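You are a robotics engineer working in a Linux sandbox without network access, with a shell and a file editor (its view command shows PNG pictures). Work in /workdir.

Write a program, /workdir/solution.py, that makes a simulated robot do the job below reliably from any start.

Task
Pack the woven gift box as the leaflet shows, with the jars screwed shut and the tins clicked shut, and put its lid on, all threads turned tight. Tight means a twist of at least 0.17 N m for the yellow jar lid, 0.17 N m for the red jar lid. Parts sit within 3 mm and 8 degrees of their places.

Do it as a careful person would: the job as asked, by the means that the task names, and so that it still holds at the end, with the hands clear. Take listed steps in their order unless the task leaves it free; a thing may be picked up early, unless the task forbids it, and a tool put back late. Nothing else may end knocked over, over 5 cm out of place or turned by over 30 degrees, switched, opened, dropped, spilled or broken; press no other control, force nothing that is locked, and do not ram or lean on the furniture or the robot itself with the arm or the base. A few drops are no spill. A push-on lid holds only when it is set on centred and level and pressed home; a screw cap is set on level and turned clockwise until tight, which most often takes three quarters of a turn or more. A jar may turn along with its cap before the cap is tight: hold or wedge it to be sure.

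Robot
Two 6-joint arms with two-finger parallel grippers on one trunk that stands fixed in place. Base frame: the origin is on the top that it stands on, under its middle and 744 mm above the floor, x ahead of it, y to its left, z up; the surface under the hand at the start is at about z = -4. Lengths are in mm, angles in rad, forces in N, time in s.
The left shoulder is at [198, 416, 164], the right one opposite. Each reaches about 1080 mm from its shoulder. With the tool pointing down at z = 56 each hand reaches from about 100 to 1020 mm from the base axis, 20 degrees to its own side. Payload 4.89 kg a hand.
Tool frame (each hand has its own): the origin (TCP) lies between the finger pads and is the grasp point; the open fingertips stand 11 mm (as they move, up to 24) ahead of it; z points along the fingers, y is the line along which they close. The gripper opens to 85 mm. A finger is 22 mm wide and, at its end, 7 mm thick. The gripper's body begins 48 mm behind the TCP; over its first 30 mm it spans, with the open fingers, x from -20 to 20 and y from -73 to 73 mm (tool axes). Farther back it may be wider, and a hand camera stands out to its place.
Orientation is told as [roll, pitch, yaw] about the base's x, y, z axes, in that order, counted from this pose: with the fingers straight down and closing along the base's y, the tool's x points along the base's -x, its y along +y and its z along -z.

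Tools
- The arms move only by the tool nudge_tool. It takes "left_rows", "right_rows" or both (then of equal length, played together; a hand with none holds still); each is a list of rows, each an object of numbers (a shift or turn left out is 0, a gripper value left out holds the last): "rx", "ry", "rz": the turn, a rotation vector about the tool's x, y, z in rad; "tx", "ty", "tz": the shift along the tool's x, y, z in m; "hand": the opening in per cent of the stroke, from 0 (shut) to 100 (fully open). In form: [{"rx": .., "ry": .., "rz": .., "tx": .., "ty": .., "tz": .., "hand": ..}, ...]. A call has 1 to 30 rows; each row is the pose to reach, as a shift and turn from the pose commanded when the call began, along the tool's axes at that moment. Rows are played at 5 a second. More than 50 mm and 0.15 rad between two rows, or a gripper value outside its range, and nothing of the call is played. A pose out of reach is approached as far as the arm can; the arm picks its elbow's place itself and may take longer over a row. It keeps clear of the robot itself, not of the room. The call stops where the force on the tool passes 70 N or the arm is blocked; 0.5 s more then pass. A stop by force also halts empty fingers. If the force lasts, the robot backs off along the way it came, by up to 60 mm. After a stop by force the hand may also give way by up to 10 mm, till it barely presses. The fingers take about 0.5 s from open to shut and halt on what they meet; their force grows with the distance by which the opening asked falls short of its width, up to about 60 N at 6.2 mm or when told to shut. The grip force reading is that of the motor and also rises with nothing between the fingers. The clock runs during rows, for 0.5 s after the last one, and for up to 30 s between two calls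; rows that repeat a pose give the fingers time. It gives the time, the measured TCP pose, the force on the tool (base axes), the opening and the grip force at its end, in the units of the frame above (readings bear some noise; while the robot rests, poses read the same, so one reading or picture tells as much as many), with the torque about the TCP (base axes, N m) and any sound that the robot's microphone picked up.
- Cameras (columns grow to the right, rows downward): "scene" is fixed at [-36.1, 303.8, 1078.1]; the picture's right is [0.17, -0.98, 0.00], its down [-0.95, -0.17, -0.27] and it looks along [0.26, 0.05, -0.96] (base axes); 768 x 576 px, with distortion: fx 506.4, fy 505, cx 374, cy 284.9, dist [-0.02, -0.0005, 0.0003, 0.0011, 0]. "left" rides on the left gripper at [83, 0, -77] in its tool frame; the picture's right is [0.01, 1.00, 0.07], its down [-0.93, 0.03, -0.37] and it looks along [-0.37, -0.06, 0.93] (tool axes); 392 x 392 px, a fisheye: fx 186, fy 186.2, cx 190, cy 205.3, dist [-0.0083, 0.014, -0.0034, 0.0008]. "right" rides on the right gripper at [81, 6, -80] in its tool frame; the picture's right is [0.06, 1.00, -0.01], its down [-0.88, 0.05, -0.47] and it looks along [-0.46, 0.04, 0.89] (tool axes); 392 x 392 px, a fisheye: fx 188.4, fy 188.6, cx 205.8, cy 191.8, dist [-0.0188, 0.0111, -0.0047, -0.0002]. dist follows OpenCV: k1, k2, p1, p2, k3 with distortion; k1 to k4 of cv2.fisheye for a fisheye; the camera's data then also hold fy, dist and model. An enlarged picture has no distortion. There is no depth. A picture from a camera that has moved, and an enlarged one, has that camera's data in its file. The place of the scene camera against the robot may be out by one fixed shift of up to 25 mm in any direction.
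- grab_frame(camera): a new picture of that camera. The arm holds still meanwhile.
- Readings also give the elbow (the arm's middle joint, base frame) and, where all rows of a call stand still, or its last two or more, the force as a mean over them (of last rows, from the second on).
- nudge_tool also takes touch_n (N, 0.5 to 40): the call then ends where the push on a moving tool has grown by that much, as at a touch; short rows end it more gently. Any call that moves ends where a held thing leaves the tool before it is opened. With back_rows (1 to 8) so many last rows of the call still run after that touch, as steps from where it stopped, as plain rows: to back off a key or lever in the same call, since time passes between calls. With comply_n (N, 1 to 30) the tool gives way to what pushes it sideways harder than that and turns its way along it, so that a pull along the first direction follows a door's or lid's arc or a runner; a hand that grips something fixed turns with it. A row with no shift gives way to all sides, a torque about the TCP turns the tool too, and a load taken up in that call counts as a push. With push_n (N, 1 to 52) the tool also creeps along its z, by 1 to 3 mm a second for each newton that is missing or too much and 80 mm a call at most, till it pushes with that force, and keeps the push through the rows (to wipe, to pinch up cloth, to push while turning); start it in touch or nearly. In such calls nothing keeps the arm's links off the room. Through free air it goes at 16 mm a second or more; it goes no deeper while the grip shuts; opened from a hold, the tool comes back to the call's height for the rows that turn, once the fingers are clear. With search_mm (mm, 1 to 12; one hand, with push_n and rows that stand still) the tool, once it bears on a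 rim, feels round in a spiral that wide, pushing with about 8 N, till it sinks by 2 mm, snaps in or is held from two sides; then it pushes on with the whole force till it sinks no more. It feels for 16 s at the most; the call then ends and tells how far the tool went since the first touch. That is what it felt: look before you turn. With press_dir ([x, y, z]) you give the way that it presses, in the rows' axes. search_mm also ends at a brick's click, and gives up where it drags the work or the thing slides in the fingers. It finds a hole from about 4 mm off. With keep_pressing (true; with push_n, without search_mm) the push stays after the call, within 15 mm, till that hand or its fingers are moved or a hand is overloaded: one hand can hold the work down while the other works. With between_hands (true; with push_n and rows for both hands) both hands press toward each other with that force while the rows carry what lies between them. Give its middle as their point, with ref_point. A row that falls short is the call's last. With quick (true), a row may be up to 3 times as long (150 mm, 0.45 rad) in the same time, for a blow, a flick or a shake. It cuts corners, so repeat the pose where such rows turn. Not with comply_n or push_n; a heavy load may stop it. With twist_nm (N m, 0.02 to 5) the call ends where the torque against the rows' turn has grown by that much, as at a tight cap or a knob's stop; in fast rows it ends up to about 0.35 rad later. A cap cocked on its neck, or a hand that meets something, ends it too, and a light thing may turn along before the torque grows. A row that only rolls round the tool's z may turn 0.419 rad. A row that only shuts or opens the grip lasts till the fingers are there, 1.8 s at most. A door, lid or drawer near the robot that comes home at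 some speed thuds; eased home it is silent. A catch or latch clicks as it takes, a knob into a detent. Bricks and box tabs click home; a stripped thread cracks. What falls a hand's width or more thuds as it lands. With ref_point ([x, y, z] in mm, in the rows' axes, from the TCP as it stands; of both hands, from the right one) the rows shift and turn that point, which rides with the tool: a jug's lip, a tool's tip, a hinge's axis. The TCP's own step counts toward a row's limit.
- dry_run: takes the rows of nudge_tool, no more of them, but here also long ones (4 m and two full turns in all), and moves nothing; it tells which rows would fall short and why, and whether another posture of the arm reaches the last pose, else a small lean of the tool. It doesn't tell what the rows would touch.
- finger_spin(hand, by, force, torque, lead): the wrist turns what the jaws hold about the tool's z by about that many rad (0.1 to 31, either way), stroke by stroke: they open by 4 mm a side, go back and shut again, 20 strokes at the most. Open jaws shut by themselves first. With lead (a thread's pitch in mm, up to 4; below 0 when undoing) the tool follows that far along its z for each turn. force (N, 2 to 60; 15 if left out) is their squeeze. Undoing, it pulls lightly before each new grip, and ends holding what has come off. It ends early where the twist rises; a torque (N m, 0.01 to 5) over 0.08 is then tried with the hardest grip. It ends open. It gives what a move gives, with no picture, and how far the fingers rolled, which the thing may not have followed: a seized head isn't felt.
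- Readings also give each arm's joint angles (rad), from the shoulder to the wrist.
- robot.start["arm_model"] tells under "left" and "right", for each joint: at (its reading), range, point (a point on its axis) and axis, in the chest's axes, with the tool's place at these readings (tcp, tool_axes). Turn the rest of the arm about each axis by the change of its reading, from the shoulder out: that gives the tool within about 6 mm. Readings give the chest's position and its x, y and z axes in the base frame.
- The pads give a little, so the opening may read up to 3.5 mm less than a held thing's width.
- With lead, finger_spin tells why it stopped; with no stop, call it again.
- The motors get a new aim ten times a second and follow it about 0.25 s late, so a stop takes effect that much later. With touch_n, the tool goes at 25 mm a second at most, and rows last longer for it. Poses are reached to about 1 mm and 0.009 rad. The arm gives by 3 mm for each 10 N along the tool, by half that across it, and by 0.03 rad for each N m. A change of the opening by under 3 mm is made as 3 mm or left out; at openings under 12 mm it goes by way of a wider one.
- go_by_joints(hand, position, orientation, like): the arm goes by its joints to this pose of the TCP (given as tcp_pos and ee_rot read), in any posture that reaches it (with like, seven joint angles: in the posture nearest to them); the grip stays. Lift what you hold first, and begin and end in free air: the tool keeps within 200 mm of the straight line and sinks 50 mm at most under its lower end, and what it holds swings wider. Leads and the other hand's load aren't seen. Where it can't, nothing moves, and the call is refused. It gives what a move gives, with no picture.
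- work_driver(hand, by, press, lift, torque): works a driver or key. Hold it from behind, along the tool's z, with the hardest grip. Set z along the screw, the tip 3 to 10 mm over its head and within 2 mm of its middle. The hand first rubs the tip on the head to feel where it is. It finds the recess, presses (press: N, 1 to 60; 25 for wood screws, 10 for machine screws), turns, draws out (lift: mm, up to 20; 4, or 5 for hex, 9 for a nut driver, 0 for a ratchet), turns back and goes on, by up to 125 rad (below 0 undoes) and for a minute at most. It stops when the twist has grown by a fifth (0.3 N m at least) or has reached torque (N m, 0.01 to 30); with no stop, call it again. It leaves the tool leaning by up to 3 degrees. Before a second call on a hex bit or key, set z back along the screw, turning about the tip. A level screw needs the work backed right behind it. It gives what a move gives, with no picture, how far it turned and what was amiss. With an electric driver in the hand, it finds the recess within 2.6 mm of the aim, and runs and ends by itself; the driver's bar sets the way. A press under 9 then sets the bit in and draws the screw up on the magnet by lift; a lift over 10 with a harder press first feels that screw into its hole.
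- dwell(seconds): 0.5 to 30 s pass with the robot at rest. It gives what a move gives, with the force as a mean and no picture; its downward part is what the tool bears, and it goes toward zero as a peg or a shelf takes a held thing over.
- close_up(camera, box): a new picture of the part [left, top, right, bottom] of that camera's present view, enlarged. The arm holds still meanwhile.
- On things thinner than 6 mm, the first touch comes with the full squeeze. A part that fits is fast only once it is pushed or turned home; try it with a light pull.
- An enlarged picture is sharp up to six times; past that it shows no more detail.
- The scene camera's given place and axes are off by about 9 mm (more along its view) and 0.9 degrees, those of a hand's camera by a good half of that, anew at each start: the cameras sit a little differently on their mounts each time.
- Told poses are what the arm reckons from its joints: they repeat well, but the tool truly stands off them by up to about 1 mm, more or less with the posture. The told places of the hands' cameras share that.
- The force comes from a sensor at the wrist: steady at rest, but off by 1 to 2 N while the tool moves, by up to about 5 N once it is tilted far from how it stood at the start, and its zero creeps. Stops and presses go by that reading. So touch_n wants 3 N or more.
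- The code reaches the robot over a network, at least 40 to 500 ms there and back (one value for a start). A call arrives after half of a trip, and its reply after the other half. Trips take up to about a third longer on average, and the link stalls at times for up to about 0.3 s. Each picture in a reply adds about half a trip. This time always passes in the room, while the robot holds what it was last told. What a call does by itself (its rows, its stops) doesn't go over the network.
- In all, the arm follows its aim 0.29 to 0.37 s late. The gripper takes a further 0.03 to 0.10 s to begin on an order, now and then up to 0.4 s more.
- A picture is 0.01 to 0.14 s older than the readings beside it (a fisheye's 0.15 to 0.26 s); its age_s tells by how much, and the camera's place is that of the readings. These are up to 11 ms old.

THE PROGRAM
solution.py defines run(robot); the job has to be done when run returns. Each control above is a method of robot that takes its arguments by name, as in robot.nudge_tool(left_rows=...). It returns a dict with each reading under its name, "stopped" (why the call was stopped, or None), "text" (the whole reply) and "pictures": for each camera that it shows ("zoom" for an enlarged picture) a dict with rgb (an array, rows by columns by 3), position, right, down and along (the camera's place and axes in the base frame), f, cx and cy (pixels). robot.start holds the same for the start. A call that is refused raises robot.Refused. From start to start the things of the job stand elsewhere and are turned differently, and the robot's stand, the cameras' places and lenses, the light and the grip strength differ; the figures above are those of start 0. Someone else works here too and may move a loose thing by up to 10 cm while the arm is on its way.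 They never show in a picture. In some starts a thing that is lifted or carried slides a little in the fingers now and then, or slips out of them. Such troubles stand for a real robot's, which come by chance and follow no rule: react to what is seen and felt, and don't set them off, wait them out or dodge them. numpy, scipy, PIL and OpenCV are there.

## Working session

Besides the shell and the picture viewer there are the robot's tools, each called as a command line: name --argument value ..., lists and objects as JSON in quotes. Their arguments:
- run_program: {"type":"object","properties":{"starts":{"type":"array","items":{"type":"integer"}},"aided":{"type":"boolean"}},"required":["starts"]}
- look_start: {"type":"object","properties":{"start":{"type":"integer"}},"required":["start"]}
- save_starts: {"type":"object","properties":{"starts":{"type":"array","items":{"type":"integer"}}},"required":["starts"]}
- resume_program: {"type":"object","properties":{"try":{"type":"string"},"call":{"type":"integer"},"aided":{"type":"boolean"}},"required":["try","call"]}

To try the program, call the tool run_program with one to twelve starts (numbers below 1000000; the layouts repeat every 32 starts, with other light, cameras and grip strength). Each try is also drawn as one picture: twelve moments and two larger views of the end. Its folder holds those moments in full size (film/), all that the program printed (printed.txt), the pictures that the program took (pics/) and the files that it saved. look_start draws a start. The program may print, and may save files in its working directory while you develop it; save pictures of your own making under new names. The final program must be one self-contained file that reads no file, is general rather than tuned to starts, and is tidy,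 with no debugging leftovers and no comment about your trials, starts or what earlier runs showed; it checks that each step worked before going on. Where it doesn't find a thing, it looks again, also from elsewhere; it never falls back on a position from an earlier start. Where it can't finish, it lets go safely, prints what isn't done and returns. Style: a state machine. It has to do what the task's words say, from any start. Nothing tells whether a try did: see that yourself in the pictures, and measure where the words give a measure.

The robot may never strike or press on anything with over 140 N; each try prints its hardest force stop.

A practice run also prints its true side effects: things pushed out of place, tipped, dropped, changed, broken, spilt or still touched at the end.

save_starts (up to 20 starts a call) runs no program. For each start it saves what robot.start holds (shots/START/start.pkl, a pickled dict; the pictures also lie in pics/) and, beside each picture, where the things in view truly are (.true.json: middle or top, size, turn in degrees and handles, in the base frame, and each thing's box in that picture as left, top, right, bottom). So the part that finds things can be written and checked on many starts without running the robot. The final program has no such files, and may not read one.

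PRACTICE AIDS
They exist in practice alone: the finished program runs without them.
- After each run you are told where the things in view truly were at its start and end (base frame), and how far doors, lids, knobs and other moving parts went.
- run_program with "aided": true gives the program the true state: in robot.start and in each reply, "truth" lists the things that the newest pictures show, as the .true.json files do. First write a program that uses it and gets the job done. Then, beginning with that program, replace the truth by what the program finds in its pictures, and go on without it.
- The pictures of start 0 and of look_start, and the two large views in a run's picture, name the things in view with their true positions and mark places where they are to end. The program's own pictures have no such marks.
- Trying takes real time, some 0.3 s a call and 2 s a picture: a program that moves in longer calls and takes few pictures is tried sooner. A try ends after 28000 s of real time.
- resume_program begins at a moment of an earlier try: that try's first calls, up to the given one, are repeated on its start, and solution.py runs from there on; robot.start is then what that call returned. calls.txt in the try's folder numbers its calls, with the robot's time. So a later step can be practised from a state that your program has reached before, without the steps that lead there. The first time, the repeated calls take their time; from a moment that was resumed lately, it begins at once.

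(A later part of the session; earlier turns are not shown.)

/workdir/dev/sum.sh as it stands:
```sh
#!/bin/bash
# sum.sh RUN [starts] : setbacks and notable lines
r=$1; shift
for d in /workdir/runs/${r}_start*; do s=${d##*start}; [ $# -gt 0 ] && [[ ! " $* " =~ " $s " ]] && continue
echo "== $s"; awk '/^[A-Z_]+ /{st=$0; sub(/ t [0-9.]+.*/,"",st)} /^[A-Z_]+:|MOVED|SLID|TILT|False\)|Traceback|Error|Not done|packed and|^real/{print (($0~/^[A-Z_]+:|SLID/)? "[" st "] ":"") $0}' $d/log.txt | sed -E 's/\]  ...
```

run_program --starts '[204,209,224,271]' --aided true

```text
start 204: the program ran to its end; ended at 1261 s after 609 calls; force stops 0; side effects: none; picture: runs/034_start204/film.png
truly, at the start (base frame, mm): woven gift box middle [310.0, 225.0, 17.0], turned -88.0 degrees; woven lid middle [305.0, -12.0, 35.0], turned -81.0 degrees; long divider middle [480.0, 259.0, 18.0], turned 86.0 degrees; short divider middle [392.0, 262.0, 13.0], turned -93.0 degrees; short divider middle [445.0, 262.0, 18.0], turned 86.0 degrees; yellow turmeric jar middle [455.0, -46.0, 29.0], turned -75.0 degrees; red ginger jar middle [176.0, 359.0, 29.0], turned 29.0 degrees; green fingerroot tin middle [311.0, 396.0, 29.0], turned -105.0 degrees; blue galangal tin middle [255.0, 468.0, 29.0], turned 146.0 degrees; white tea carton middle [115.0, 49.0, 30.0], turned 54.0 degrees; purple tea carton middle [189.0, 174.0, 30.0], turned -85.0 degrees; yellow jar lid middle [144.0, 592.0, -1.0], turned 149.0 degrees; red jar lid middle [256.0, 558.0, -1.0], turned 59.0 degrees; green tin lid middle [440.0, 466.0, -1.0], turned 18.0 degrees; blue tin lid middle [437.0, 625.0, -1.0], turned 170.0 degrees; pouch middle [144.0, 939.0, 10.0]
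truly, at the end (base frame, mm): woven gift box middle [309.0, 226.0, 17.0], turned -88.0 degrees; woven lid middle [305.0, -12.0, 35.0], turned -81.0 degrees; long divider middle [308.0, 226.0, 18.0], turned 92.0 degrees; short divider middle [310.0, 197.0, 18.0], turned -178.0 degrees; short divider middle [308.0, 256.0, 18.0], turned -178.0 degrees; yellow turmeric jar middle [455.0, -46.0, 29.0], turned -75.0 degrees; red ginger jar middle [176.0, 359.0, 29.0], turned 29.0 degrees; green fingerroot tin middle [342.0, 280.0, 34.0], turned -117.0 degrees; blue galangal tin middle [344.0, 167.0, 34.0], turned 29.0 degrees; white tea carton middle [115.0, 49.0, 30.0], turned 54.0 degrees; purple tea carton middle [189.0, 174.0, 30.0], turned -85.0 degrees; yellow jar lid middle [144.0, 592.0, -1.0], turned 149.0 degrees; red jar lid middle [256.0, 558.0, -1.0], turned 59.0 degrees; green tin lid middle [342.0, 280.0, 67.0], turned -10.0 degrees; blue tin lid middle [344.0, 167.0, 67.0], turned 112.0 degrees; leaflet middle [620.0, -506.0, 117.0], turned -89.0 degrees

start 209: the program ran to its end; ended at 1052 s after 545 calls; force stops 0; side effects: none; picture: runs/034_start209/film.png
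truly, at the start (base frame, mm): woven gift box middle [256.0, 48.0, 20.0], turned -78.0 degrees; woven lid middle [442.0, -137.0, 37.0], turned 103.0 degrees; long divider middle [486.0, 240.0, 21.0], turned 98.0 degrees; short divider middle [418.0, 230.0, 21.0], turned -81.0 degrees; short divider middle [452.0, 235.0, 21.0], turned -81.0 degrees; yellow turmeric jar middle [186.0, 369.0, 31.0], turned -49.0 degrees; red ginger jar middle [236.0, -314.0, 31.0], turned -6.0 degrees; green fingerroot tin middle [246.0, 201.0, 31.0], turned -30.0 degrees; blue galangal tin middle [344.0, 352.0, 31.0], turned -106.0 degrees; white tea carton middle [440.0, 446.0, 32.0], turned 26.0 degrees; purple tea carton middle [315.0, -144.0, 32.0], turned 90.0 degrees; yellow jar lid middle [309.0, 275.0, 2.0], turned 25.0 degrees; red jar lid middle [308.0, 432.0, 2.0], turned 6.0 degrees; green tin lid middle [170.0, 472.0, 2.0], turned -86.0 degrees; blue tin lid middle [119.0, 223.0, 2.0], turned 168.0 degrees; leaflet middle [628.0, 134.0, 125.0], turned -85.0 degrees
truly, at the end (base frame, mm): woven gift box middle [263.0, 51.0, 20.0], turned -80.0 degrees; woven lid middle [442.0, -137.0, 37.0], turned 103.0 degrees; long divider middle [262.0, 51.0, 21.0], turned 100.0 degrees; short divider middle [268.0, 23.0, 21.0], turned 10.0 degrees; short divider middle [258.0, 79.0, 21.0], turned 10.0 degrees; yellow turmeric jar middle [186.0, 369.0, 31.0], turned -49.0 degrees; red ginger jar middle [236.0, -314.0, 31.0], turned -6.0 degrees; green fingerroot tin middle [288.0, 109.0, 36.0], turned -35.0 degrees; blue galangal tin middle [301.0, 1.0, 36.0], turned -110.0 degrees; white tea carton middle [440.0, 446.0, 32.0], turned 26.0 degrees; purple tea carton middle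 [315.0, -144.0, 32.0], turned 90.0 degrees; yellow jar lid middle [309.0, 275.0, 2.0], turned 25.0 degrees; red jar lid middle [308.0, 432.0, 2.0], turned 6.0 degrees; green tin lid middle [288.0, 109.0, 68.0], turned -76.0 degrees; blue tin lid middle [301.0, 1.0, 68.0], turned 118.0 degrees; yellow key middle [115.0, 929.0, 28.0], slid to -0.0 (shut 0.0, open 2.0)
truly, parts that move: yellow key slides from 0 (shut) to 2 (open) mm: -0 at the start, -0 to -0 on the way, -0 at the end

start 224: the program ran to its end; ended at 1090 s after 602 calls; force stops 0; side effects: none; picture: runs/034_start224/film.png
truly, at the start (base frame, mm): woven gift box middle [352.0, 468.0, 22.0], turned -94.0 degrees; woven lid middle [409.0, 223.0, 40.0], turned -113.0 degrees; long divider middle [532.0, 500.0, 23.0], turned 97.0 degrees; short divider middle [446.0, 476.0, 18.0], turned 94.0 degrees; short divider middle [497.0, 496.0, 23.0], turned 97.0 degrees; yellow turmeric jar middle [551.0, 818.0, 33.0], turned -80.0 degrees; red ginger jar middle [205.0, 407.0, 33.0], turned -174.0 degrees; green fingerroot tin middle [157.0, 753.0, 33.0], turned 148.0 degrees; blue galangal tin middle [149.0, 588.0, 33.0], turned 19.0 degrees; white tea carton middle [238.0, 136.0, 35.0], turned 104.0 degrees; yellow jar lid middle [434.0, 870.0, 4.0], turned -114.0 degrees; red jar lid middle [233.0, 615.0, 4.0], turned 148.0 degrees; green tin lid middle [474.0, 683.0, 4.0], turned -93.0 degrees; blue tin lid middle [400.0, 703.0, 4.0], turned 153.0 degrees; cone burr middle [363.0, 23.0, 15.0], turned -92.0 degrees; brass collar middle [415.0, -22.0, 6.0], turned -124.0 degrees
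truly, at the end (base frame, mm): woven gift box middle [351.0, 470.0, 22.0], turned -94.0 degrees; woven lid middle [409.0, 223.0, 40.0], turned -113.0 degrees; long divider middle [352.0, 470.0, 23.0], turned 86.0 degrees; short divider middle [349.0, 441.0, 23.0], turned 176.0 degrees; short divider middle [353.0, 499.0, 23.0], turned 176.0 degrees; yellow turmeric jar middle [551.0, 818.0, 33.0], turned -80.0 degrees; red ginger jar middle [205.0, 407.0, 33.0], turned -174.0 degrees; green fingerroot tin middle [391.0, 529.0, 39.0], turned 77.0 degrees; blue galangal tin middle [377.0, 410.0, 39.0], turned 30.0 degrees; purple tea carton middle [100.0, 210.0, 35.0], turned 96.0 degrees; white tea carton middle [238.0, 136.0, 35.0], turned 104.0 degrees; yellow jar lid middle [434.0, 870.0, 4.0], turned -114.0 degrees; red jar lid middle [233.0, 615.0, 4.0], turned 148.0 degrees; green tin lid middle [391.0, 529.0, 71.0], turned -102.0 degrees; blue tin lid middle [377.0, 410.0, 71.0], turned 119.0 degrees; leaflet middle [604.0, -293.0, 134.0], turned -94.0 degrees

start 271: the program ran to its end; ended at 1381 s after 566 calls; force stops 0; side effects: none; picture: runs/034_start271/film.png
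truly, at the start (base frame, mm): woven gift box middle [308.0, 78.0, 22.0], turned -87.0 degrees; woven lid middle [371.0, -157.0, 38.0], turned -87.0 degrees; long divider middle [480.0, 78.0, 23.0], turned 98.0 degrees; short divider middle [414.0, 69.0, 23.0], turned 98.0 degrees; short divider middle [447.0, 74.0, 23.0], turned 98.0 degrees; yellow turmeric jar middle [132.0, -34.0, 32.0], turned 81.0 degrees; red ginger jar middle [143.0, 181.0, 32.0], turned -160.0 degrees; green fingerroot tin middle [60.0, -155.0, 32.0], turned -139.0 degrees; blue galangal tin middle [103.0, 226.0, 32.0], turned -72.0 degrees; white tea carton middle [326.0, 391.0, 34.0], turned -132.0 degrees; purple tea carton middle [394.0, 344.0, 34.0], turned -171.0 degrees; yellow jar lid middle [358.0, 276.0, 4.0], turned 73.0 degrees; red jar lid middle [494.0, 423.0, 4.0], turned -41.0 degrees; green tin lid middle [384.0, 441.0, 4.0], turned -83.0 degrees; blue tin lid middle [246.0, 278.0, 4.0], turned 53.0 degrees; leaflet middle [621.0, 110.0, 135.0], turned -88.0 degrees
truly, at the end (base frame, mm): woven gift box middle [309.0, 78.0, 22.0], turned -87.0 degrees; woven lid middle [371.0, -157.0, 38.0], turned -87.0 degrees; long divider middle [309.0, 78.0, 23.0], turned 93.0 degrees; short divider middle [308.0, 105.0, 23.0], turned -177.0 degrees; short divider middle [311.0, 50.0, 23.0], turned -177.0 degrees; yellow turmeric jar middle [132.0, -34.0, 32.0], turned 81.0 degrees; red ginger jar middle [143.0, 181.0, 32.0], turned -160.0 degrees; green fingerroot tin middle [334.0, 135.0, 37.0], turned -165.0 degrees; blue galangal tin middle [340.0, 22.0, 37.0], turned -129.0 degrees; white tea carton middle [326.0, 391.0, 34.0], turned -132.0 degrees; purple tea carton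 middle [394.0, 344.0, 34.0], turned -171.0 degrees; yellow jar lid middle [358.0, 276.0, 4.0], turned 73.0 degrees; red jar lid middle [494.0, 423.0, 4.0], turned -41.0 degrees; green tin lid middle [334.0, 135.0, 68.0], turned -139.0 degrees; blue tin lid middle [340.0, 22.0, 68.0], turned 28.0 degrees; hopper middle [456.0, -479.0, 18.0], turned -131.0 degrees
```

```bash
cd /workdir && grep -h DRIFT runs/034_*/log.txt | sort; dev/sum.sh 034 | head -80
```

```text
DRIFT A [ 0.0 -1.0]
DRIFT A [ 0.1 -2.2]
DRIFT A [ 0.1 -2.2]
DRIFT A [ 1.0 -1.0]
DRIFT A [-0.0 -1.4]
DRIFT A [-0.0 -3.0]
DRIFT A [-0.3  1.0]
DRIFT A [-0.3 -1.0]
DRIFT A [-0.4  2.2]
DRIFT A [-0.4 -1.4]
DRIFT A [-0.4 -1.4]
DRIFT A [-1.1 -3.9]
DRIFT A [0.0 0.0]
DRIFT A [0.0 0.0]
DRIFT A [0.0 0.0]
DRIFT A [0.0 0.0]
DRIFT A [0.0 0.0]
DRIFT A [0.0 0.0]
DRIFT A [0.0 0.0]
DRIFT A [1.0 2.0]
DRIFT B [-0.0 -1.0]
DRIFT B [-0.3  1.0]
DRIFT B [-0.7  1.2]
DRIFT B [-0.7 -0.7]
DRIFT B [-1.0  0.3]
DRIFT B [0.0 0.0]
DRIFT B [0.0 0.0]
DRIFT B [0.0 0.0]
DRIFT B [0.0 0.0]
DRIFT B [0.0 0.0]
DRIFT B [0.0 0.0]
DRIFT B [0.0 0.0]
DRIFT B [0.0 0.0]
DRIFT B [0.0 0.0]
DRIFT B [0.0 0.0]
DRIFT B [0.0 0.0]
DRIFT B [0.0 0.0]
DRIFT B [0.0 0.0]
DRIFT B [1.0 0.0]
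DRIFT B [1.0 0.3]
DRIFT C [ 0.1 -7.3]
DRIFT C [ 0.5 -0.9]
DRIFT C [ 0.5 -0.9]
DRIFT C [ 0.6 -5.3]
DRIFT C [ 0.7 -3.5]
DRIFT C [ 1.0 -3.9]
DRIFT C [ 1.2 -0.7]
DRIFT C [ 1.2 -3.4]
DRIFT C [-0.0  2.0]
DRIFT C [-0.3  1.0]
DRIFT C [-0.7 -2.7]
DRIFT C [-0.8  2.9]
DRIFT C [-1.0  3.0]
DRIFT C [-1.0 -0.3]
DRIFT C [0.0 0.0]
DRIFT C [0.0 0.0]
DRIFT C [0.0 0.0]
DRIFT C [0.0 4.2]
DRIFT C [0.2 3.2]
DRIFT C [1.0 0.3]
== 204
   => [('long divider', [2.66, 0.66, 0.0], False)]
The box is packed and its lid is on.
real 1394 cpu 50 clock 1261.2
== 209
  MOVED green fingerroot tin [281.0, 111.0, 36.0] [288.0, 109.0, 36.0] 0
  MOVED green tin lid [281.0, 111.0, 68.0] [288.0, 109.0, 68.0] 0
The box is packed and its lid is on.
real 1191 cpu 44 clock 1051.8
== 224
[CARRY second short divider left # 150] it slipped out of the fingers
[GRASP blue tin left # 208] the fingers met something at the blue tin
[GRASP blue tin left # 216] the left arm fell short of [100.0 657.0 152.0] (the rows fell short)
[PUT_ASIDE blue tin left # 230] it slipped out of the fingers
   m25 blue tin [149.9 594.8  -4.3] d [-6.6 -7.4  0.0] sup 0.15 0.16 err [38.9 23.8 15.1] TILT 90 
[GRASP blue tin left # 234] the blue tin is not where it was last seen
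   find blue tin [(0.72, 1)] [143.2 587.9  16.8] err [-0.7 -0.6 -1.2] TILT 90
   m26 blue tin [115.8 573.9  -4.3] d [-27.4 -14.0 -21.1] sup 0.80 0.70 err [-0.6 -0.1 -0.5] TILT 90 tips 1
   ...x1
The box is packed and its lid is on.
real 1232 cpu 52 clock 1090.2
== 271
[CARRY long divider right # 89] it slipped out of the fingers
The box is packed and its lid is on.
real 1536 cpu 48 clock 1381.0
```

```bash
cd /workdir && cat dev/src/85_hold.py && cat dev/exp/e13.py
```

```text
# ---------------------------------------------------------------- working with a held thing

SEATED = 2.5                  # a thing that touches down within this of its height is home
DIP = 4.2                     # by which a divider's first corner goes ahead of its middle
CAP_SINKS = 4.0               # a centred cap goes at least this far over its neck before it touches
SNUG, TIGHT, TIGHT_ENOUGH = 0.09, 0.26, 0.2       # twists in N m


class Hold:
    """A thing in a hand, how it sits there, and what the hand can do with it."""

    def __init__(self, bench, grasp, thing):
        self.bench, self.rig, self.grasp, self.arm = bench, bench.rig, grasp, grasp.arm
        self.thing = bench.held = thing
        self.origin = thing.pose
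        planned = grasp.local.inverse()
        self.first_grip = planned.shifted((self.arm.pose.to_local(thing.pose.pos) - planned.pos) * [1, 0, 1])
        self.set_grip(self.first_grip)
        self.first_shift = None
        self.askew = False        # whether it has to be set down and taken anew
        self.misses = 0

    @property
    def pose(self):
        return self.arm.pose @ self.grip

    @property
    def firm(self):
        """Whether the fingers press on something as wide as the thing."""
        width = self.grasp.width
        return max(width - 4, 1.0) < self.arm.opening < width + 1.8 and self.arm.squeeze > 1

    def tool_for(self, pose):
        return pose @ self.grip.inverse()

    def height_over(self, pose):
        return self.pose.pos[2] - pose.pos[2]

    def seen_shift(self):
        """How far the thing is seen to sit off its first place in the fingers; None if it is not seen.

        The further off it seems to be, the more clearly it has to show.
        """
        thing, tool = self.thing, self.arm.pose
        thing.pose = tool @ self.first_grip
        pictures, screens = [self.bench.photo(self.arm, thing, 10)], self.bench.screens(thing)
        shifts = lattice(6 * tool.rot[:, 0], 10 * tool.rot[:, 2], 0.6) + 3 * tool.rot[:, 2]
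        pose = search_edges(pictures, thing.shape.edges, thing.pose, thing.scale, shifts, [0 * UP],
                            0.5, screens)
        fit = fit_edges(pictures, thing.shape.edges, pose, thing.scale,
                        freedoms((1, 1, 2), axes=tool.rot), screens=screens)
        shift = (fit.pose.pos - thing.pose.pos) @ tool.rot * [1, 0, 1]
        return shift if fit.support > LEAST_SUPPORT + 0.04 * norm(shift) else None

    def check_grip(self):
        """Feels whether the thing is still held; a cap has to sit true, so it is also looked at."""
        if not self.firm:
            raise Slipped(f"the fingers do not hold the {self.thing.name}")
        if self.thing.shape not in CAPS or self.origin.tips or self.grasp.local.lean > 0.1:
            return
        shift = self.seen_shift()
        if self.first_shift is None:
            self.first_shift = np.zeros(3) if shift is None or norm(shift) > 2.5 else shift
        elif shift is None:
            self.askew = True
            raise Setback(f"the {self.thing.name} does not sit right in the fingers")
        else:
            slide = shift - self.first_shift
            self.set_grip(self.first_grip.shifted(slide * (np.abs(slide) > 1.3)))

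    def set_grip(self, grip):
        self.grip = grip
        self.arm.load = placed_balls(self.thing.shape.balls() * self.thing.scale, *grip)

    def raise_to(self, z):
        """Lifts the thing's foot to this height, gently at first."""
        start = self.arm.aim
        rise = z - (start @ self.grip).pos[2]
        if rise > 0:
            self.rig.move(self.arm, start.shifted(rise * UP), step=15)

    def hover(self, target, z):
        """Brings the thing over its target, with its foot at this height."""
        self.bench.go(self.arm, self.tool_for(target.at_height(z)), then=[self.tool_for(target)], rest=3)

    def lower(self, target, force=4.0, step=3.0):
        """Goes down until the thing touches; returns how far over the target that is."""
        self.rig.move(self.arm, self.tool_for(target).at_height(self.arm.aim.pos[2]))
        self.rig.feel(self.arm, self.tool_for(target.shifted(-7 * UP)), force, step)
        return self.height_over(target)

    def put_down(self, target):
        """Sets the thing on the table. If nothing touches there, the fingers are as near to it."""
        self.hover(target, target.pos[2] + 30)
        self.rig.feel(self.arm, self.tool_for(target.shifted(-3 * UP)), 4)
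        if self.height_over(target) > 22:
            self.arm.barred.append(self.tool_for(target))
            raise Setback(f"the {self.thing.name} met something over the table")

    def press(self, *forces):
        """Pushes the thing down with these forces in turn, and eases off."""
        self.rig.bear(self.arm, self.arm.pose, forces)
        self.rig.ease_off(self.arm)

    def slot_in(self, target):
        """Dips one corner of a divider into the box, leads it to the wall, and levels it.

        The other corner first touches the rim, which tells how deep the divider sits in the fingers.
        """
        rig, arm, axes = self.rig, self.arm, self.tool_for(target).rot
        tilt = DIP / (self.thing.shape.half[0] * self.thing.scale)
        leeway = 1.5 * self.misses

        def pose(along, up, angle):
            place = target.pos + along * axes[:, 0] + (up + (RIM - FLOOR) * self.thing.scale) * UP
            return self.tool_for(Pose(place, turn(-angle * axes[:, 1]) @ target.rot))

        rig.move(arm, pose(-4 - leeway, 16, tilt))
        if not rig.feel(arm, pose(-4 - leeway, -DIP - 7, tilt), 3, 1.5):
            raise Setback("the divider did not touch the box's rim")
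        self.set_grip(self.grip.shifted((arm.pose.pos[2] - pose(0, -DIP, tilt).pos[2]) * UP))
        rig.move(arm, pose(-4 - leeway, 0, tilt), step=2)
        rig.move(arm, pose(1.2 + leeway, 0, tilt), step=2)
        if rig.feel(arm, pose(0.4 + leeway, -7, 0), 4, 1.5):
            raise Setback("the divider's end met the box")
        return self.lower(target.shifted((0.4 + leeway) * axes[:, 0]), 6)

    def set_on_neck(self, target):
        """Sets a cap over its neck; where it lands on the rim, tries a little to each side."""
        on_rim = self.thing.host.summit[2] - target.pos[2]
        for shift in [np.zeros(3)] + [1.3 * heading(angle) for angle in np.arange(5) * 0.8 * np.pi]:
            if self.lower(target.shifted(shift), step=1.5) < on_rim - CAP_SINKS:
                return
            self.rig.move(self.arm, self.arm.aim.shifted(3 * UP))
        raise Setback(f"the {self.thing.name} does not go over its neck")

    def run_down(self):
        """Turns a cap onto its thread, as far as the wrist goes or until it is snug."""
        room = self.rig.wrist_room(self.arm, self.arm.aim, -1, self.bench.packing())
        self.rig.twist(self.arm, (12, 12), SNUG, room, 0.14)

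    def let_go(self):
        """Opens only a little, so that the thing stays put, and draws the fingers off it."""
        self.thing.pose = self.pose.at_rest()
        self.bench.held, self.arm.load = None, NO_LOAD
        gap = self.grasp.gap if self.askew else RELEASE_GAP
        self.rig.grip(self.arm, max(self.arm.opening, self.grasp.width, 9) + gap)
        self.rig.back_out(self.arm, self.arm.aim.ahead(-self.grasp.depth - 25), 8)


def take(bench, grasp, thing):
    """Looks at a thing from two places, and closes the fingers on it."""
    rig, arm, yaw = bench.rig, grasp.arm, grasp.tool(thing.pose).yaw
    height = max(thing.summit[2] + 140 + 0.8 * thing.shape.half[0], bench.table + 215)

    def approach():
        bench.go(arm, grasp.before(thing.pose), then=[grasp.tool(thing.pose)], rest=3)

    rig.grip(arm, grasp.opening)
    if grasp.local.lean > 0.1:
        bench.inspect(arm, [thing], yaw, height)
        approach()
    else:
        bench.view(arm, thing.summit, at_height(thing.summit, height), yaw)
        pictures = [bench.photo(arm, thing)]
        bench.measure(pictures, thing)
        approach()
        bench.measure(pictures + [bench.photo(arm, thing)], thing, doubt=4)
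    tool = grasp.tool(thing.pose)
    rig.move(arm, tool.ahead(-grasp.depth - 6), step=10)
    if rig.feel(arm, tool, 6, 4):
        raise Setback(f"the fingers met something at the {thing.name}")
    if thing.shape is CARTON:
        rig.pinch(arm, grasp.width)
    else:
        rig.grip(arm, max(grasp.width - thing.shape.squeeze, 0))
    return Hold(bench, grasp, thing)


# ---------------------------------------------------------------- fastening a lid that has been set on

def touch_lid(bench, arm, lid, opening, wind_back=False):
    """Sets both fingertips on top of a lid: so they push without relying on their grip."""
    rig, vessel = bench.rig, lid.host

    def tool(yaw):
        return Pose.down(vessel.summit + tip_ahead(opening) * UP, yaw)

    yaws = vessel.shape.turns()
    yaw = yaws[rig.strain(arm, [tool(yaw) for yaw in yaws], ignore=bench.packing()).argmin()]
    if wind_back:
        yaw += rig.wrist_room(arm, tool(yaw), 1, bench.packing())
    if not is_covered(bench.inspect(arm, [vessel], yaw, vessel.summit[2] + 150)[vessel], vessel):
        vessel.cover(None)
        raise Missing(lid)
    bench.go(arm, tool(yaw).shifted(25 * UP), then=[tool(yaw)], opening=opening, rest=2)
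    if not rig.feel(arm, tool(yaw).shifted(-4 * UP), 4):
        raise Setback(f"the fingertips missed the {lid.name}")


def tighten(bench, arm, lid, torque):
    """Turns a cap while the push on it wedges the jar against the box's floor; True once it is tight."""
    rig = bench.rig
    touch_lid(bench, arm, lid, lid.width - 12, wind_back=True)
    return rig.twist(arm, (18, 36, 52, 52), torque, rig.wrist_room(arm, arm.aim, -1, bench.packing()), 0.06)


def click_shut(bench, arm, lid):
    """Presses a push-on lid harder and harder until it has snapped."""
    rig = bench.rig
    touch_lid(bench, arm, lid, 0.0)
    line = arm.pose
    for force in (15, 26, 36, 45, 52, 52):
        rig.bear(arm, line, [force])
        if rig.heard("snap", "click") and force > 20:
            break
    rig.ease_off(arm)
    if not rig.heard("snap", "click"):
        raise Setback(f"the {lid.name} did not click")



def main(robot):
    p=Packer(robot); _c=Packer.choose; _f=Packer.finish
    def choose(self):
        self.steps=[t for t in self.steps if t.name.split()[0] in('green','blue') or t.shape in DIVIDERS]; return _c(self)
    def finish(self):
        b,rig,arm=self.bench,self.rig,self.arm
        for i in range(15):
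            lid=b.things[('green lid','blue lid')[i%2]]; v='ABC'[i%3]; tin=lid.host
            try:
                touch_lid(b,arm,lid,0.0 if v=='B' else lid.width-12); t0=np.subtract(true_of(tin)['centre'],0); line=arm.pose
                rig.bear(arm,line,(15,26,36,45))
                if v=='C': rig.bear(arm,line,(26,12,3))
                rig.ease_off(arm); rig.move(arm,arm.aim.shifted(35*UP),step=8); b.cameras[arm].frame()
                print('DRIFT',v,((true_of(tin)['centre']-t0)@line.rot)[:2])
            except Setback as e: print('X:',e)
        return _f(self)
    Packer.finish=finish; Packer.choose=choose
    p.run()
```

```bash
cd /workdir && cat dev/src/90_packer.py; ls runs/034_204; grep -c -i "snap" runs/034_*/log.txt
```

```text
# ---------------------------------------------------------------- the job

def plan_steps(things, cells):
    """Gives each part its place, and lists the parts in the leaflet's order."""
    steps = []

    def add(name, host, position, yaw=0.0):
        things[name].host, things[name].seat = things[host], Pose.upright(position, yaw)
        steps.append(things[name])

    add("long divider", "box", FLOOR * UP)
    add("first short divider", "box", [-CELL[0] / 2, 0, FLOOR], np.pi / 2)
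    add("second short divider", "box", [CELL[0] / 2, 0, FLOOR], np.pi / 2)
    vessels = {"yellow": "yellow jar", "red": "red jar", "green": "green tin", "blue": "blue tin"}
    for colour, name in vessels.items():
        add(name, "box", at_height(CELL * cells[colour], FLOOR))
    for colour, name in vessels.items():
        add(colour + " lid", name, (SHUT_JAR.height - JAR_LID.height) * UP)
    for colour in ("purple", "white"):
        add(colour + " carton", "box", at_height(CELL * cells[colour], FLOOR))
    add("woven lid", "box", LEDGE * UP)
    return steps


class State(Enum):
    CHOOSE = auto()
    SURVEY = auto()
    SEARCH = auto()
    CALIBRATE = auto()
    READ_LEAFLET = auto()
    GRASP = auto()
    CARRY = auto()
    SET_DOWN = auto()
    SLOT_IN = auto()
    SET_LID_ON = auto()
    FASTEN = auto()
    PUT_ASIDE = auto()
    CHECK = auto()
    RECOVER = auto()
    FINISH = auto()
    END = auto()


CENTRED, CENTRED_ENOUGH, ALIGNED = 1.7, 2.5, np.radians(4)
MOST_SETBACKS = 14            # for each thing


class Packer:
    """The state machine. Each state is a method of its name that returns the next state."""

    def __init__(self, robot):
        self.rig = Rig(robot)
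        self.bench = Bench(self.rig)
        self.arm = self.rig.arms[0]
        self.steps = []
        self.thing = self.grasp_plan = self.hold = self.target = self.sought = self.setback = None
        self.aside = False        # whether what is held goes back onto the table
        self.reviewed = False     # whether all the contents have been checked together
        self.unchecked = []
        self.setbacks, self.searches, self.corrections, self.twists = (Counter() for _ in range(4))

    def run(self):
        state = State.CHOOSE
        while state is not State.END:
            try:
                state = getattr(self, state.name.lower())()
            except SETBACKS as setback:
                print(f"{state.name}: {setback}")
                self.setback = setback
                self.setbacks[self.thing] += 1
                state = State.RECOVER if self.setbacks[self.thing] <= MOST_SETBACKS else State.FINISH

    def survey(self):
        """Looks over the table and finds the large things."""
        bench = self.bench
        bench.survey(self.setbacks[None])
        bench.take_stock([bench.things["woven lid"], bench.box, bench.leaflet])
        return State.CHOOSE

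    def choose(self):
        """Decides from what is known what has to be done next."""
        bench = self.bench
        for arm in self.rig.arms:
            self.rig.unfold(arm)
        if not bench.ground:
            return State.SURVEY
        for thing in (bench.box, bench.leaflet):
            if not thing.pose:
                return self.seek(thing)
        if not bench.calibrated:
            self.arm = min(self.rig.arms, key=lambda arm: abs(arm.polar(Pose.down(bench.box.pose.pos, 0))[1] - 500))
            return State.CALIBRATE
        if not self.steps:
            return State.READ_LEAFLET
        if self.hold:
            return State.PUT_ASIDE if self.aside else State.CARRY
        if self.unchecked:
            return State.CHECK
        self.thing = next((thing for thing in self.steps if not thing.packed), None)
        if not self.thing:
            return State.FINISH
        if self.thing.merged:
            return State.FASTEN
        if not self.thing.pose:
            return self.seek(self.thing)
        if self.thing.shape is WOVEN_LID and not self.reviewed:
            self.reviewed = True
            self.unchecked = [thing for thing in bench.contents() if thing not in bench.dividers]
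            return State.CHECK
        self.grasp_plan, self.aside = choose_grasp(bench, self.thing, self.arm)
        self.arm = self.grasp_plan.arm
        return State.GRASP if self.aside or self.arm in bench.calibrated else State.CALIBRATE

    def seek(self, thing):
        self.sought = thing
        return State.SEARCH

    def search(self):
        """Looks again for a thing that is missing."""
        thing = self.sought
        self.searches[thing] += 1
        if not self.bench.search(self.arm, thing, self.searches[thing] - 1):
            raise Missing(thing)
        if thing.host and not thing.near_place:
            thing.packed = False
            self.unchecked = [other for other in self.unchecked if other is not thing]
            self.aside = True
        return State.CHOOSE

    def calibrate(self):
        """The small things are looked for once the box has told their size and the table's height."""
        bench = self.bench
        bench.sweep(self.arm)
        if len(bench.calibrated) == 1:
            bench.take_stock([thing for thing in bench.things.values() if thing.shape in LYING])
            bench.take_stock([bench.holder])
            bench.map_room()
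        return State.CHOOSE

    def read_leaflet(self):
        """The box is packed as the leaflet shows it to someone who faces both."""
        box, leaflet = self.bench.box, self.bench.leaflet
        self.arm = sorted(self.rig.arms, key=lambda arm: norm(arm.base - leaflet.pose.pos))[self.setbacks[None] % 2]
        cells = self.bench.read_leaflet(self.arm)
        if box.pose.rot[:, 0] @ leaflet.pose.rot[:, 0] < 0:
            box.pose = box.pose.turned(np.pi)
        self.steps = plan_steps(self.bench.things, cells)
        self.arm = self.bench.calibrated[0]
        return State.CHOOSE

    def grasp(self):
        """Takes the thing. One that stands a little off its place is only lifted free and set right."""
        thing = self.thing
        thing.failed.append((self.arm, self.grasp_plan.tool(thing.pose)))
        self.hold = take(self.bench, self.grasp_plan, thing)
        self.hold.check_grip()
        thing.failed.clear()
        self.searches.clear()
        if thing.host is self.bench.box and thing.near_place and self.bench.measured_by is self.arm:
            if thing not in self.bench.dividers and abs(thing.misplacement()[1]) < SEATED:
                turns = [thing.place.turned(angle) for angle in thing.shape.turns()]
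                self.target = min(turns, key=lambda pose: abs(wrap(pose.bearing - thing.pose.bearing)))
                self.hold.raise_to(self.target.pos[2] + 3)
                return State.SET_DOWN
        return State.CHOOSE

    def clearance(self):
        """The height at which a thing's foot passes over the box and what is in it."""
        return max(thing.summit[2] for thing in self.bench.packing()) + 16

    def carry(self):
        """Measures the thing's place anew and brings the thing over it."""
        bench, hold, thing = self.bench, self.hold, self.thing
        hold.raise_to(self.clearance())
        hold.check_grip()
        tool = hold.tool_for(easiest_turn(bench, hold.grasp, thing, thing.place)[1])
        if thing.shape is JAR_LID:
            tool = tool.turned(self.rig.wrist_room(self.arm, tool, 1, bench.packing()))
        lens = hold.grip.pos[2] - bench.cameras[self.arm].mount.pos[2]
        height = max(self.clearance() + lens + 10, thing.host.summit[2] + 110 + thing.host.shape.half[0])
        bench.inspect(self.arm, [thing.host], tool.yaw, height, 60.0 * (thing.shape is WOVEN_LID))
        spin = (tool @ hold.grip).bearing - thing.place.bearing
        self.target = thing.place.turned(spin - (thing.shape.period and wrap(spin, thing.shape.period)))
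        hold.hover(self.target, self.clearance())
        hold.check_grip()
        if thing in bench.dividers:
            return State.SLOT_IN
        return State.SET_DOWN if thing.host is bench.box else State.SET_LID_ON

    def settle(self, height, entry, home):
        """Presses down what has entered its seat, and lets go of it if it then seems to be home."""
        if height < entry:
            self.hold.press(12)
        if SEATED < self.hold.height_over(self.target) < entry:
            self.hold.press(15, 30)
        return self.release(home)

    def slot_in(self):
        return self.settle(self.hold.slot_in(self.target), 18, SEATED)

    def set_down(self):
        """What has slid in the fingers touches down early; its true height is seen afterwards."""
        height = self.hold.lower(self.target)
        return self.settle(height, 11, 11) if self.thing.shape is WOVEN_LID else self.release(15)

    def set_lid_on(self):
        """Starts a lid on its vessel; from then on the two are one thing."""
        hold, lid, vessel = self.hold, self.thing, self.thing.host
        self.rig.sounds.clear()
        hold.set_on_neck(self.target)
        if lid.shape is JAR_LID:
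            hold.run_down()
        else:
            hold.press(10)
        vessel.pose = vessel.pose._replace(pos=at_height(hold.pose.pos, vessel.pose.pos[2]))
        vessel.cover(lid)
        self.let_go()
        return State.FASTEN

    def fasten(self):
        """Screws a jar's lid tight, or clicks a tin's lid shut."""
        lid, vessel = self.thing, self.thing.host
        if lid.shape is TIN_LID:
            click_shut(self.bench, self.arm, lid)
        elif not tighten(self.bench, self.arm, lid, max(TIGHT - 0.02 * self.twists[lid], TIGHT_ENOUGH)):
            self.twists[lid] += 1
            raise Setback(f"the {lid.name} still turns")
        lid.packed, self.unchecked = True, [vessel]
        self.rig.move(self.arm, self.arm.aim.shifted(35 * UP), step=8)
        return State.CHECK

    def release(self, home):
        """Lets go of the thing if it is within this height of its place."""
        height = self.hold.height_over(self.target)
        if height > home:
            raise Setback(f"the {self.thing.name} stopped {height:.0f} mm short of its place")
        self.unchecked = [self.thing]
        self.reviewed &= self.thing.shape is WOVEN_LID
        self.let_go()
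        return State.CHECK

    def let_go(self):
        hold, self.hold = self.hold, None
        if hold:
            hold.let_go()

    def put_aside(self):
        """Sets the held thing down, to be taken anew; a divider or a badly held thing where it came from."""
        hold, thing = self.hold, self.thing
        hold.raise_to(self.clearance())
        back = hold.askew or thing.shape in DIVIDERS
        if not back:
            hold.check_grip()
        hold.put_down(hold.origin if back else resting_place(self.bench, hold.grasp, thing))
        self.let_go()
        return State.CHOOSE

    def check(self):
        """Looks whether what was set down stands in its place."""
        bench, things = self.bench, self.unchecked
        covered = things[0].shape is WOVEN_LID
        bench.inspect(self.arm, things if covered else [bench.box] + things, self.arm.pose.yaw,
                      bench.table + (320 if covered else 260))
        for thing in things:
            sideways, upward, yaw = thing.misplacement()
            limit = CENTRED if self.corrections[thing] < 2 and thing.shape.half[0] < 30 else CENTRED_ENOUGH
            thing.packed = sideways < limit + 3 * covered and abs(upward) < SEATED and yaw < ALIGNED
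            self.corrections[thing] += not thing.packed
        self.unchecked = []
        return State.CHOOSE if max(self.corrections.values()) < 8 else State.FINISH

    def recover(self):
        """Gets the hand out of trouble after a setback."""
        rig, arm, hold, setback = self.rig, self.arm, self.hold, self.setback
        if hold and (isinstance(setback, Slipped) or not hold.firm):
            self.let_go()
            self.thing.pose = hold.origin._replace(pos=at_height(self.thing.pose.pos, hold.origin.pos[2]))
        elif hold:
            hold.misses += not isinstance(setback, Missing)
            self.aside |= hold.misses > 2 or hold.askew
            rig.back_out(arm, arm.aim.shifted(max(self.clearance() - hold.pose.pos[2], 0) * UP), 15)
        elif arm.pose.pos[2] < self.bench.table + 125:
            rig.back_out(arm, arm.aim.ahead(-40), 10)
        if isinstance(setback, Missing):
            if setback.thing.pose:
                setback.thing.refuted.append(setback.thing.pose.pos)
            return self.seek(setback.thing)
        return State.CHOOSE

    def finish(self):
        """Lets go of whatever is still held, takes the hands clear and tells what is not done."""
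        actions = [self.put_aside, self.set_down_here] + [partial(self.bench.park, arm) for arm in (
            self.arm, self.rig.other(self.arm))]
        for action in actions[0 if self.hold else 2:]:
            try:
                action()
            except SETBACKS as setback:
                print(f"FINISH: {setback}")
        left = [thing.name for thing in self.steps if not thing.packed] if self.steps else ["everything"]
        print("Not done: " + ", ".join(left) + "." if left else "The box is packed and its lid is on.")
        return State.END

    def set_down_here(self):
        """The last resort for a thing that could not be put aside."""
        if self.hold:
            self.rig.feel(self.arm, self.hold.tool_for(self.hold.pose.at_height(self.bench.table - 3)), 4)
            self.let_go()


def run(robot):
    Packer(robot).run()
runs/034_start204/log.txt:2
runs/034_start209/log.txt:2
runs/034_start224/log.txt:2
runs/034_start271/log.txt:2ls: cannot access 'runs/034_204': No such file or directory
```

```bash
cd /workdir && sed -n '/^class Thing/,/^def /p' dev/src/50_things.py
```

```text
class Thing:
    """One thing of the job, and what is known of it."""
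    name: str
    shape: Shape
    tint: Tint
    mark_tint: Tint = None
    pose: Pose = None
    scale: float = 1.0
    host: object = None       # what it goes into or onto
    seat: Pose = None         # its place there, at scale 1
    packed: bool = False
    refuted: list = field(default_factory=list)      # places where a close look did not find it
    failed: list = field(default_factory=list)       # grasps that did not work out

    def points(self, local):
        return self.pose.to_base(np.asarray(local) * self.scale)

    @property
    def summit(self):
        corners = self.points(self.shape.corners())
        return at_height(corners.mean(0), corners[:, 2].max())

    def stance(self, tips):
        """Its pose against its stand-in's."""
        if tips == 1:
            return Pose.tipped(self.scale * np.array([-LYING[self.shape][1], 0, self.shape.half[0]]), 0, 1)
        return Pose.tipped(self.scale * self.shape.height * tips / 2 * UP, 0, tips)

    def stand_in(self, tips):
        """An upright thing that looks as this one does when it is tipped so many times."""
        pose = self.pose and self.pose @ self.stance(tips).inverse()
        if tips != 1:
            return replace(self, pose=pose)
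        colour = self.mark_tint or self.tint
        return replace(self, pose=pose, shape=LYING[self.shape][0], mark_tint=colour,
                       tint=self.tint if self.shape in CAPS else Mixed((self.tint, colour, LABEL)))

    @property
    def width(self):
        return self.shape.width * self.scale

    @property
    def place(self):
        """The pose in which it is to end."""
        return self.host.pose @ Pose(self.seat.pos * self.scale, self.seat.rot)

    @property
    def merged(self):
        """Whether it is a lid that has become part of its vessel."""
        return bool(self.host) and self.host.shape in (SHUT_JAR, SHUT_TIN)

    def cover(self, lid):
        """From now on a vessel is handled and looks like one thing with this lid, or with none."""
        bare = all_things()[self.name]
        self.shape = {JAR: SHUT_JAR, TIN: SHUT_TIN}[bare.shape] if lid else bare.shape
        self.tint = (lid or bare).tint

    def misplacement(self):
        """How far it is from its place: sideways, upward and in yaw."""
        miss = self.pose.pos - self.place.pos
        yaw = self.shape.period and wrap(self.pose.bearing - self.place.bearing, self.shape.period)
        return norm(miss[:2]), miss[2], abs(yaw)

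    @property
    def near_place(self):
        return bool(self.host and self.pose and self.host.pose) and self.misplacement()[0] < 12

    def block(self, half_x, half_y, height):
        return Block.standing(self.pose.pos, self.pose.bearing, self.scale * half_x, self.scale * half_y,
                              self.pose.pos[2] + self.scale * height, not self.shape.period)

    @property
    def blocks(self):
        if self.shape is BOX:
            return [self.block(*BOX.half, LEDGE), self.block(88, 59.5, RIM)]
        if self.shape is WOVEN_LID:
            return [self.block(*WOVEN_LID.half, 62), self.block(13, 13, WOVEN_LID.height)]
        if self.shape is LEAFLET:
            stand = Pose(self.points(SHEET.to_base([0, 149, -100])), self.pose.rot @ SHEET.rot)
            return [Block(stand, self.scale * np.array([212, 152, 102]))]
        if self.pose.tips:
            half = self.scale * np.r_[self.shape.half, self.shape.height / 2]
            return [Block(self.pose.ahead(half[2]), half, not self.shape.period)]
        return [self.block(*self.shape.half, self.shape.height)]


def all_things():
```

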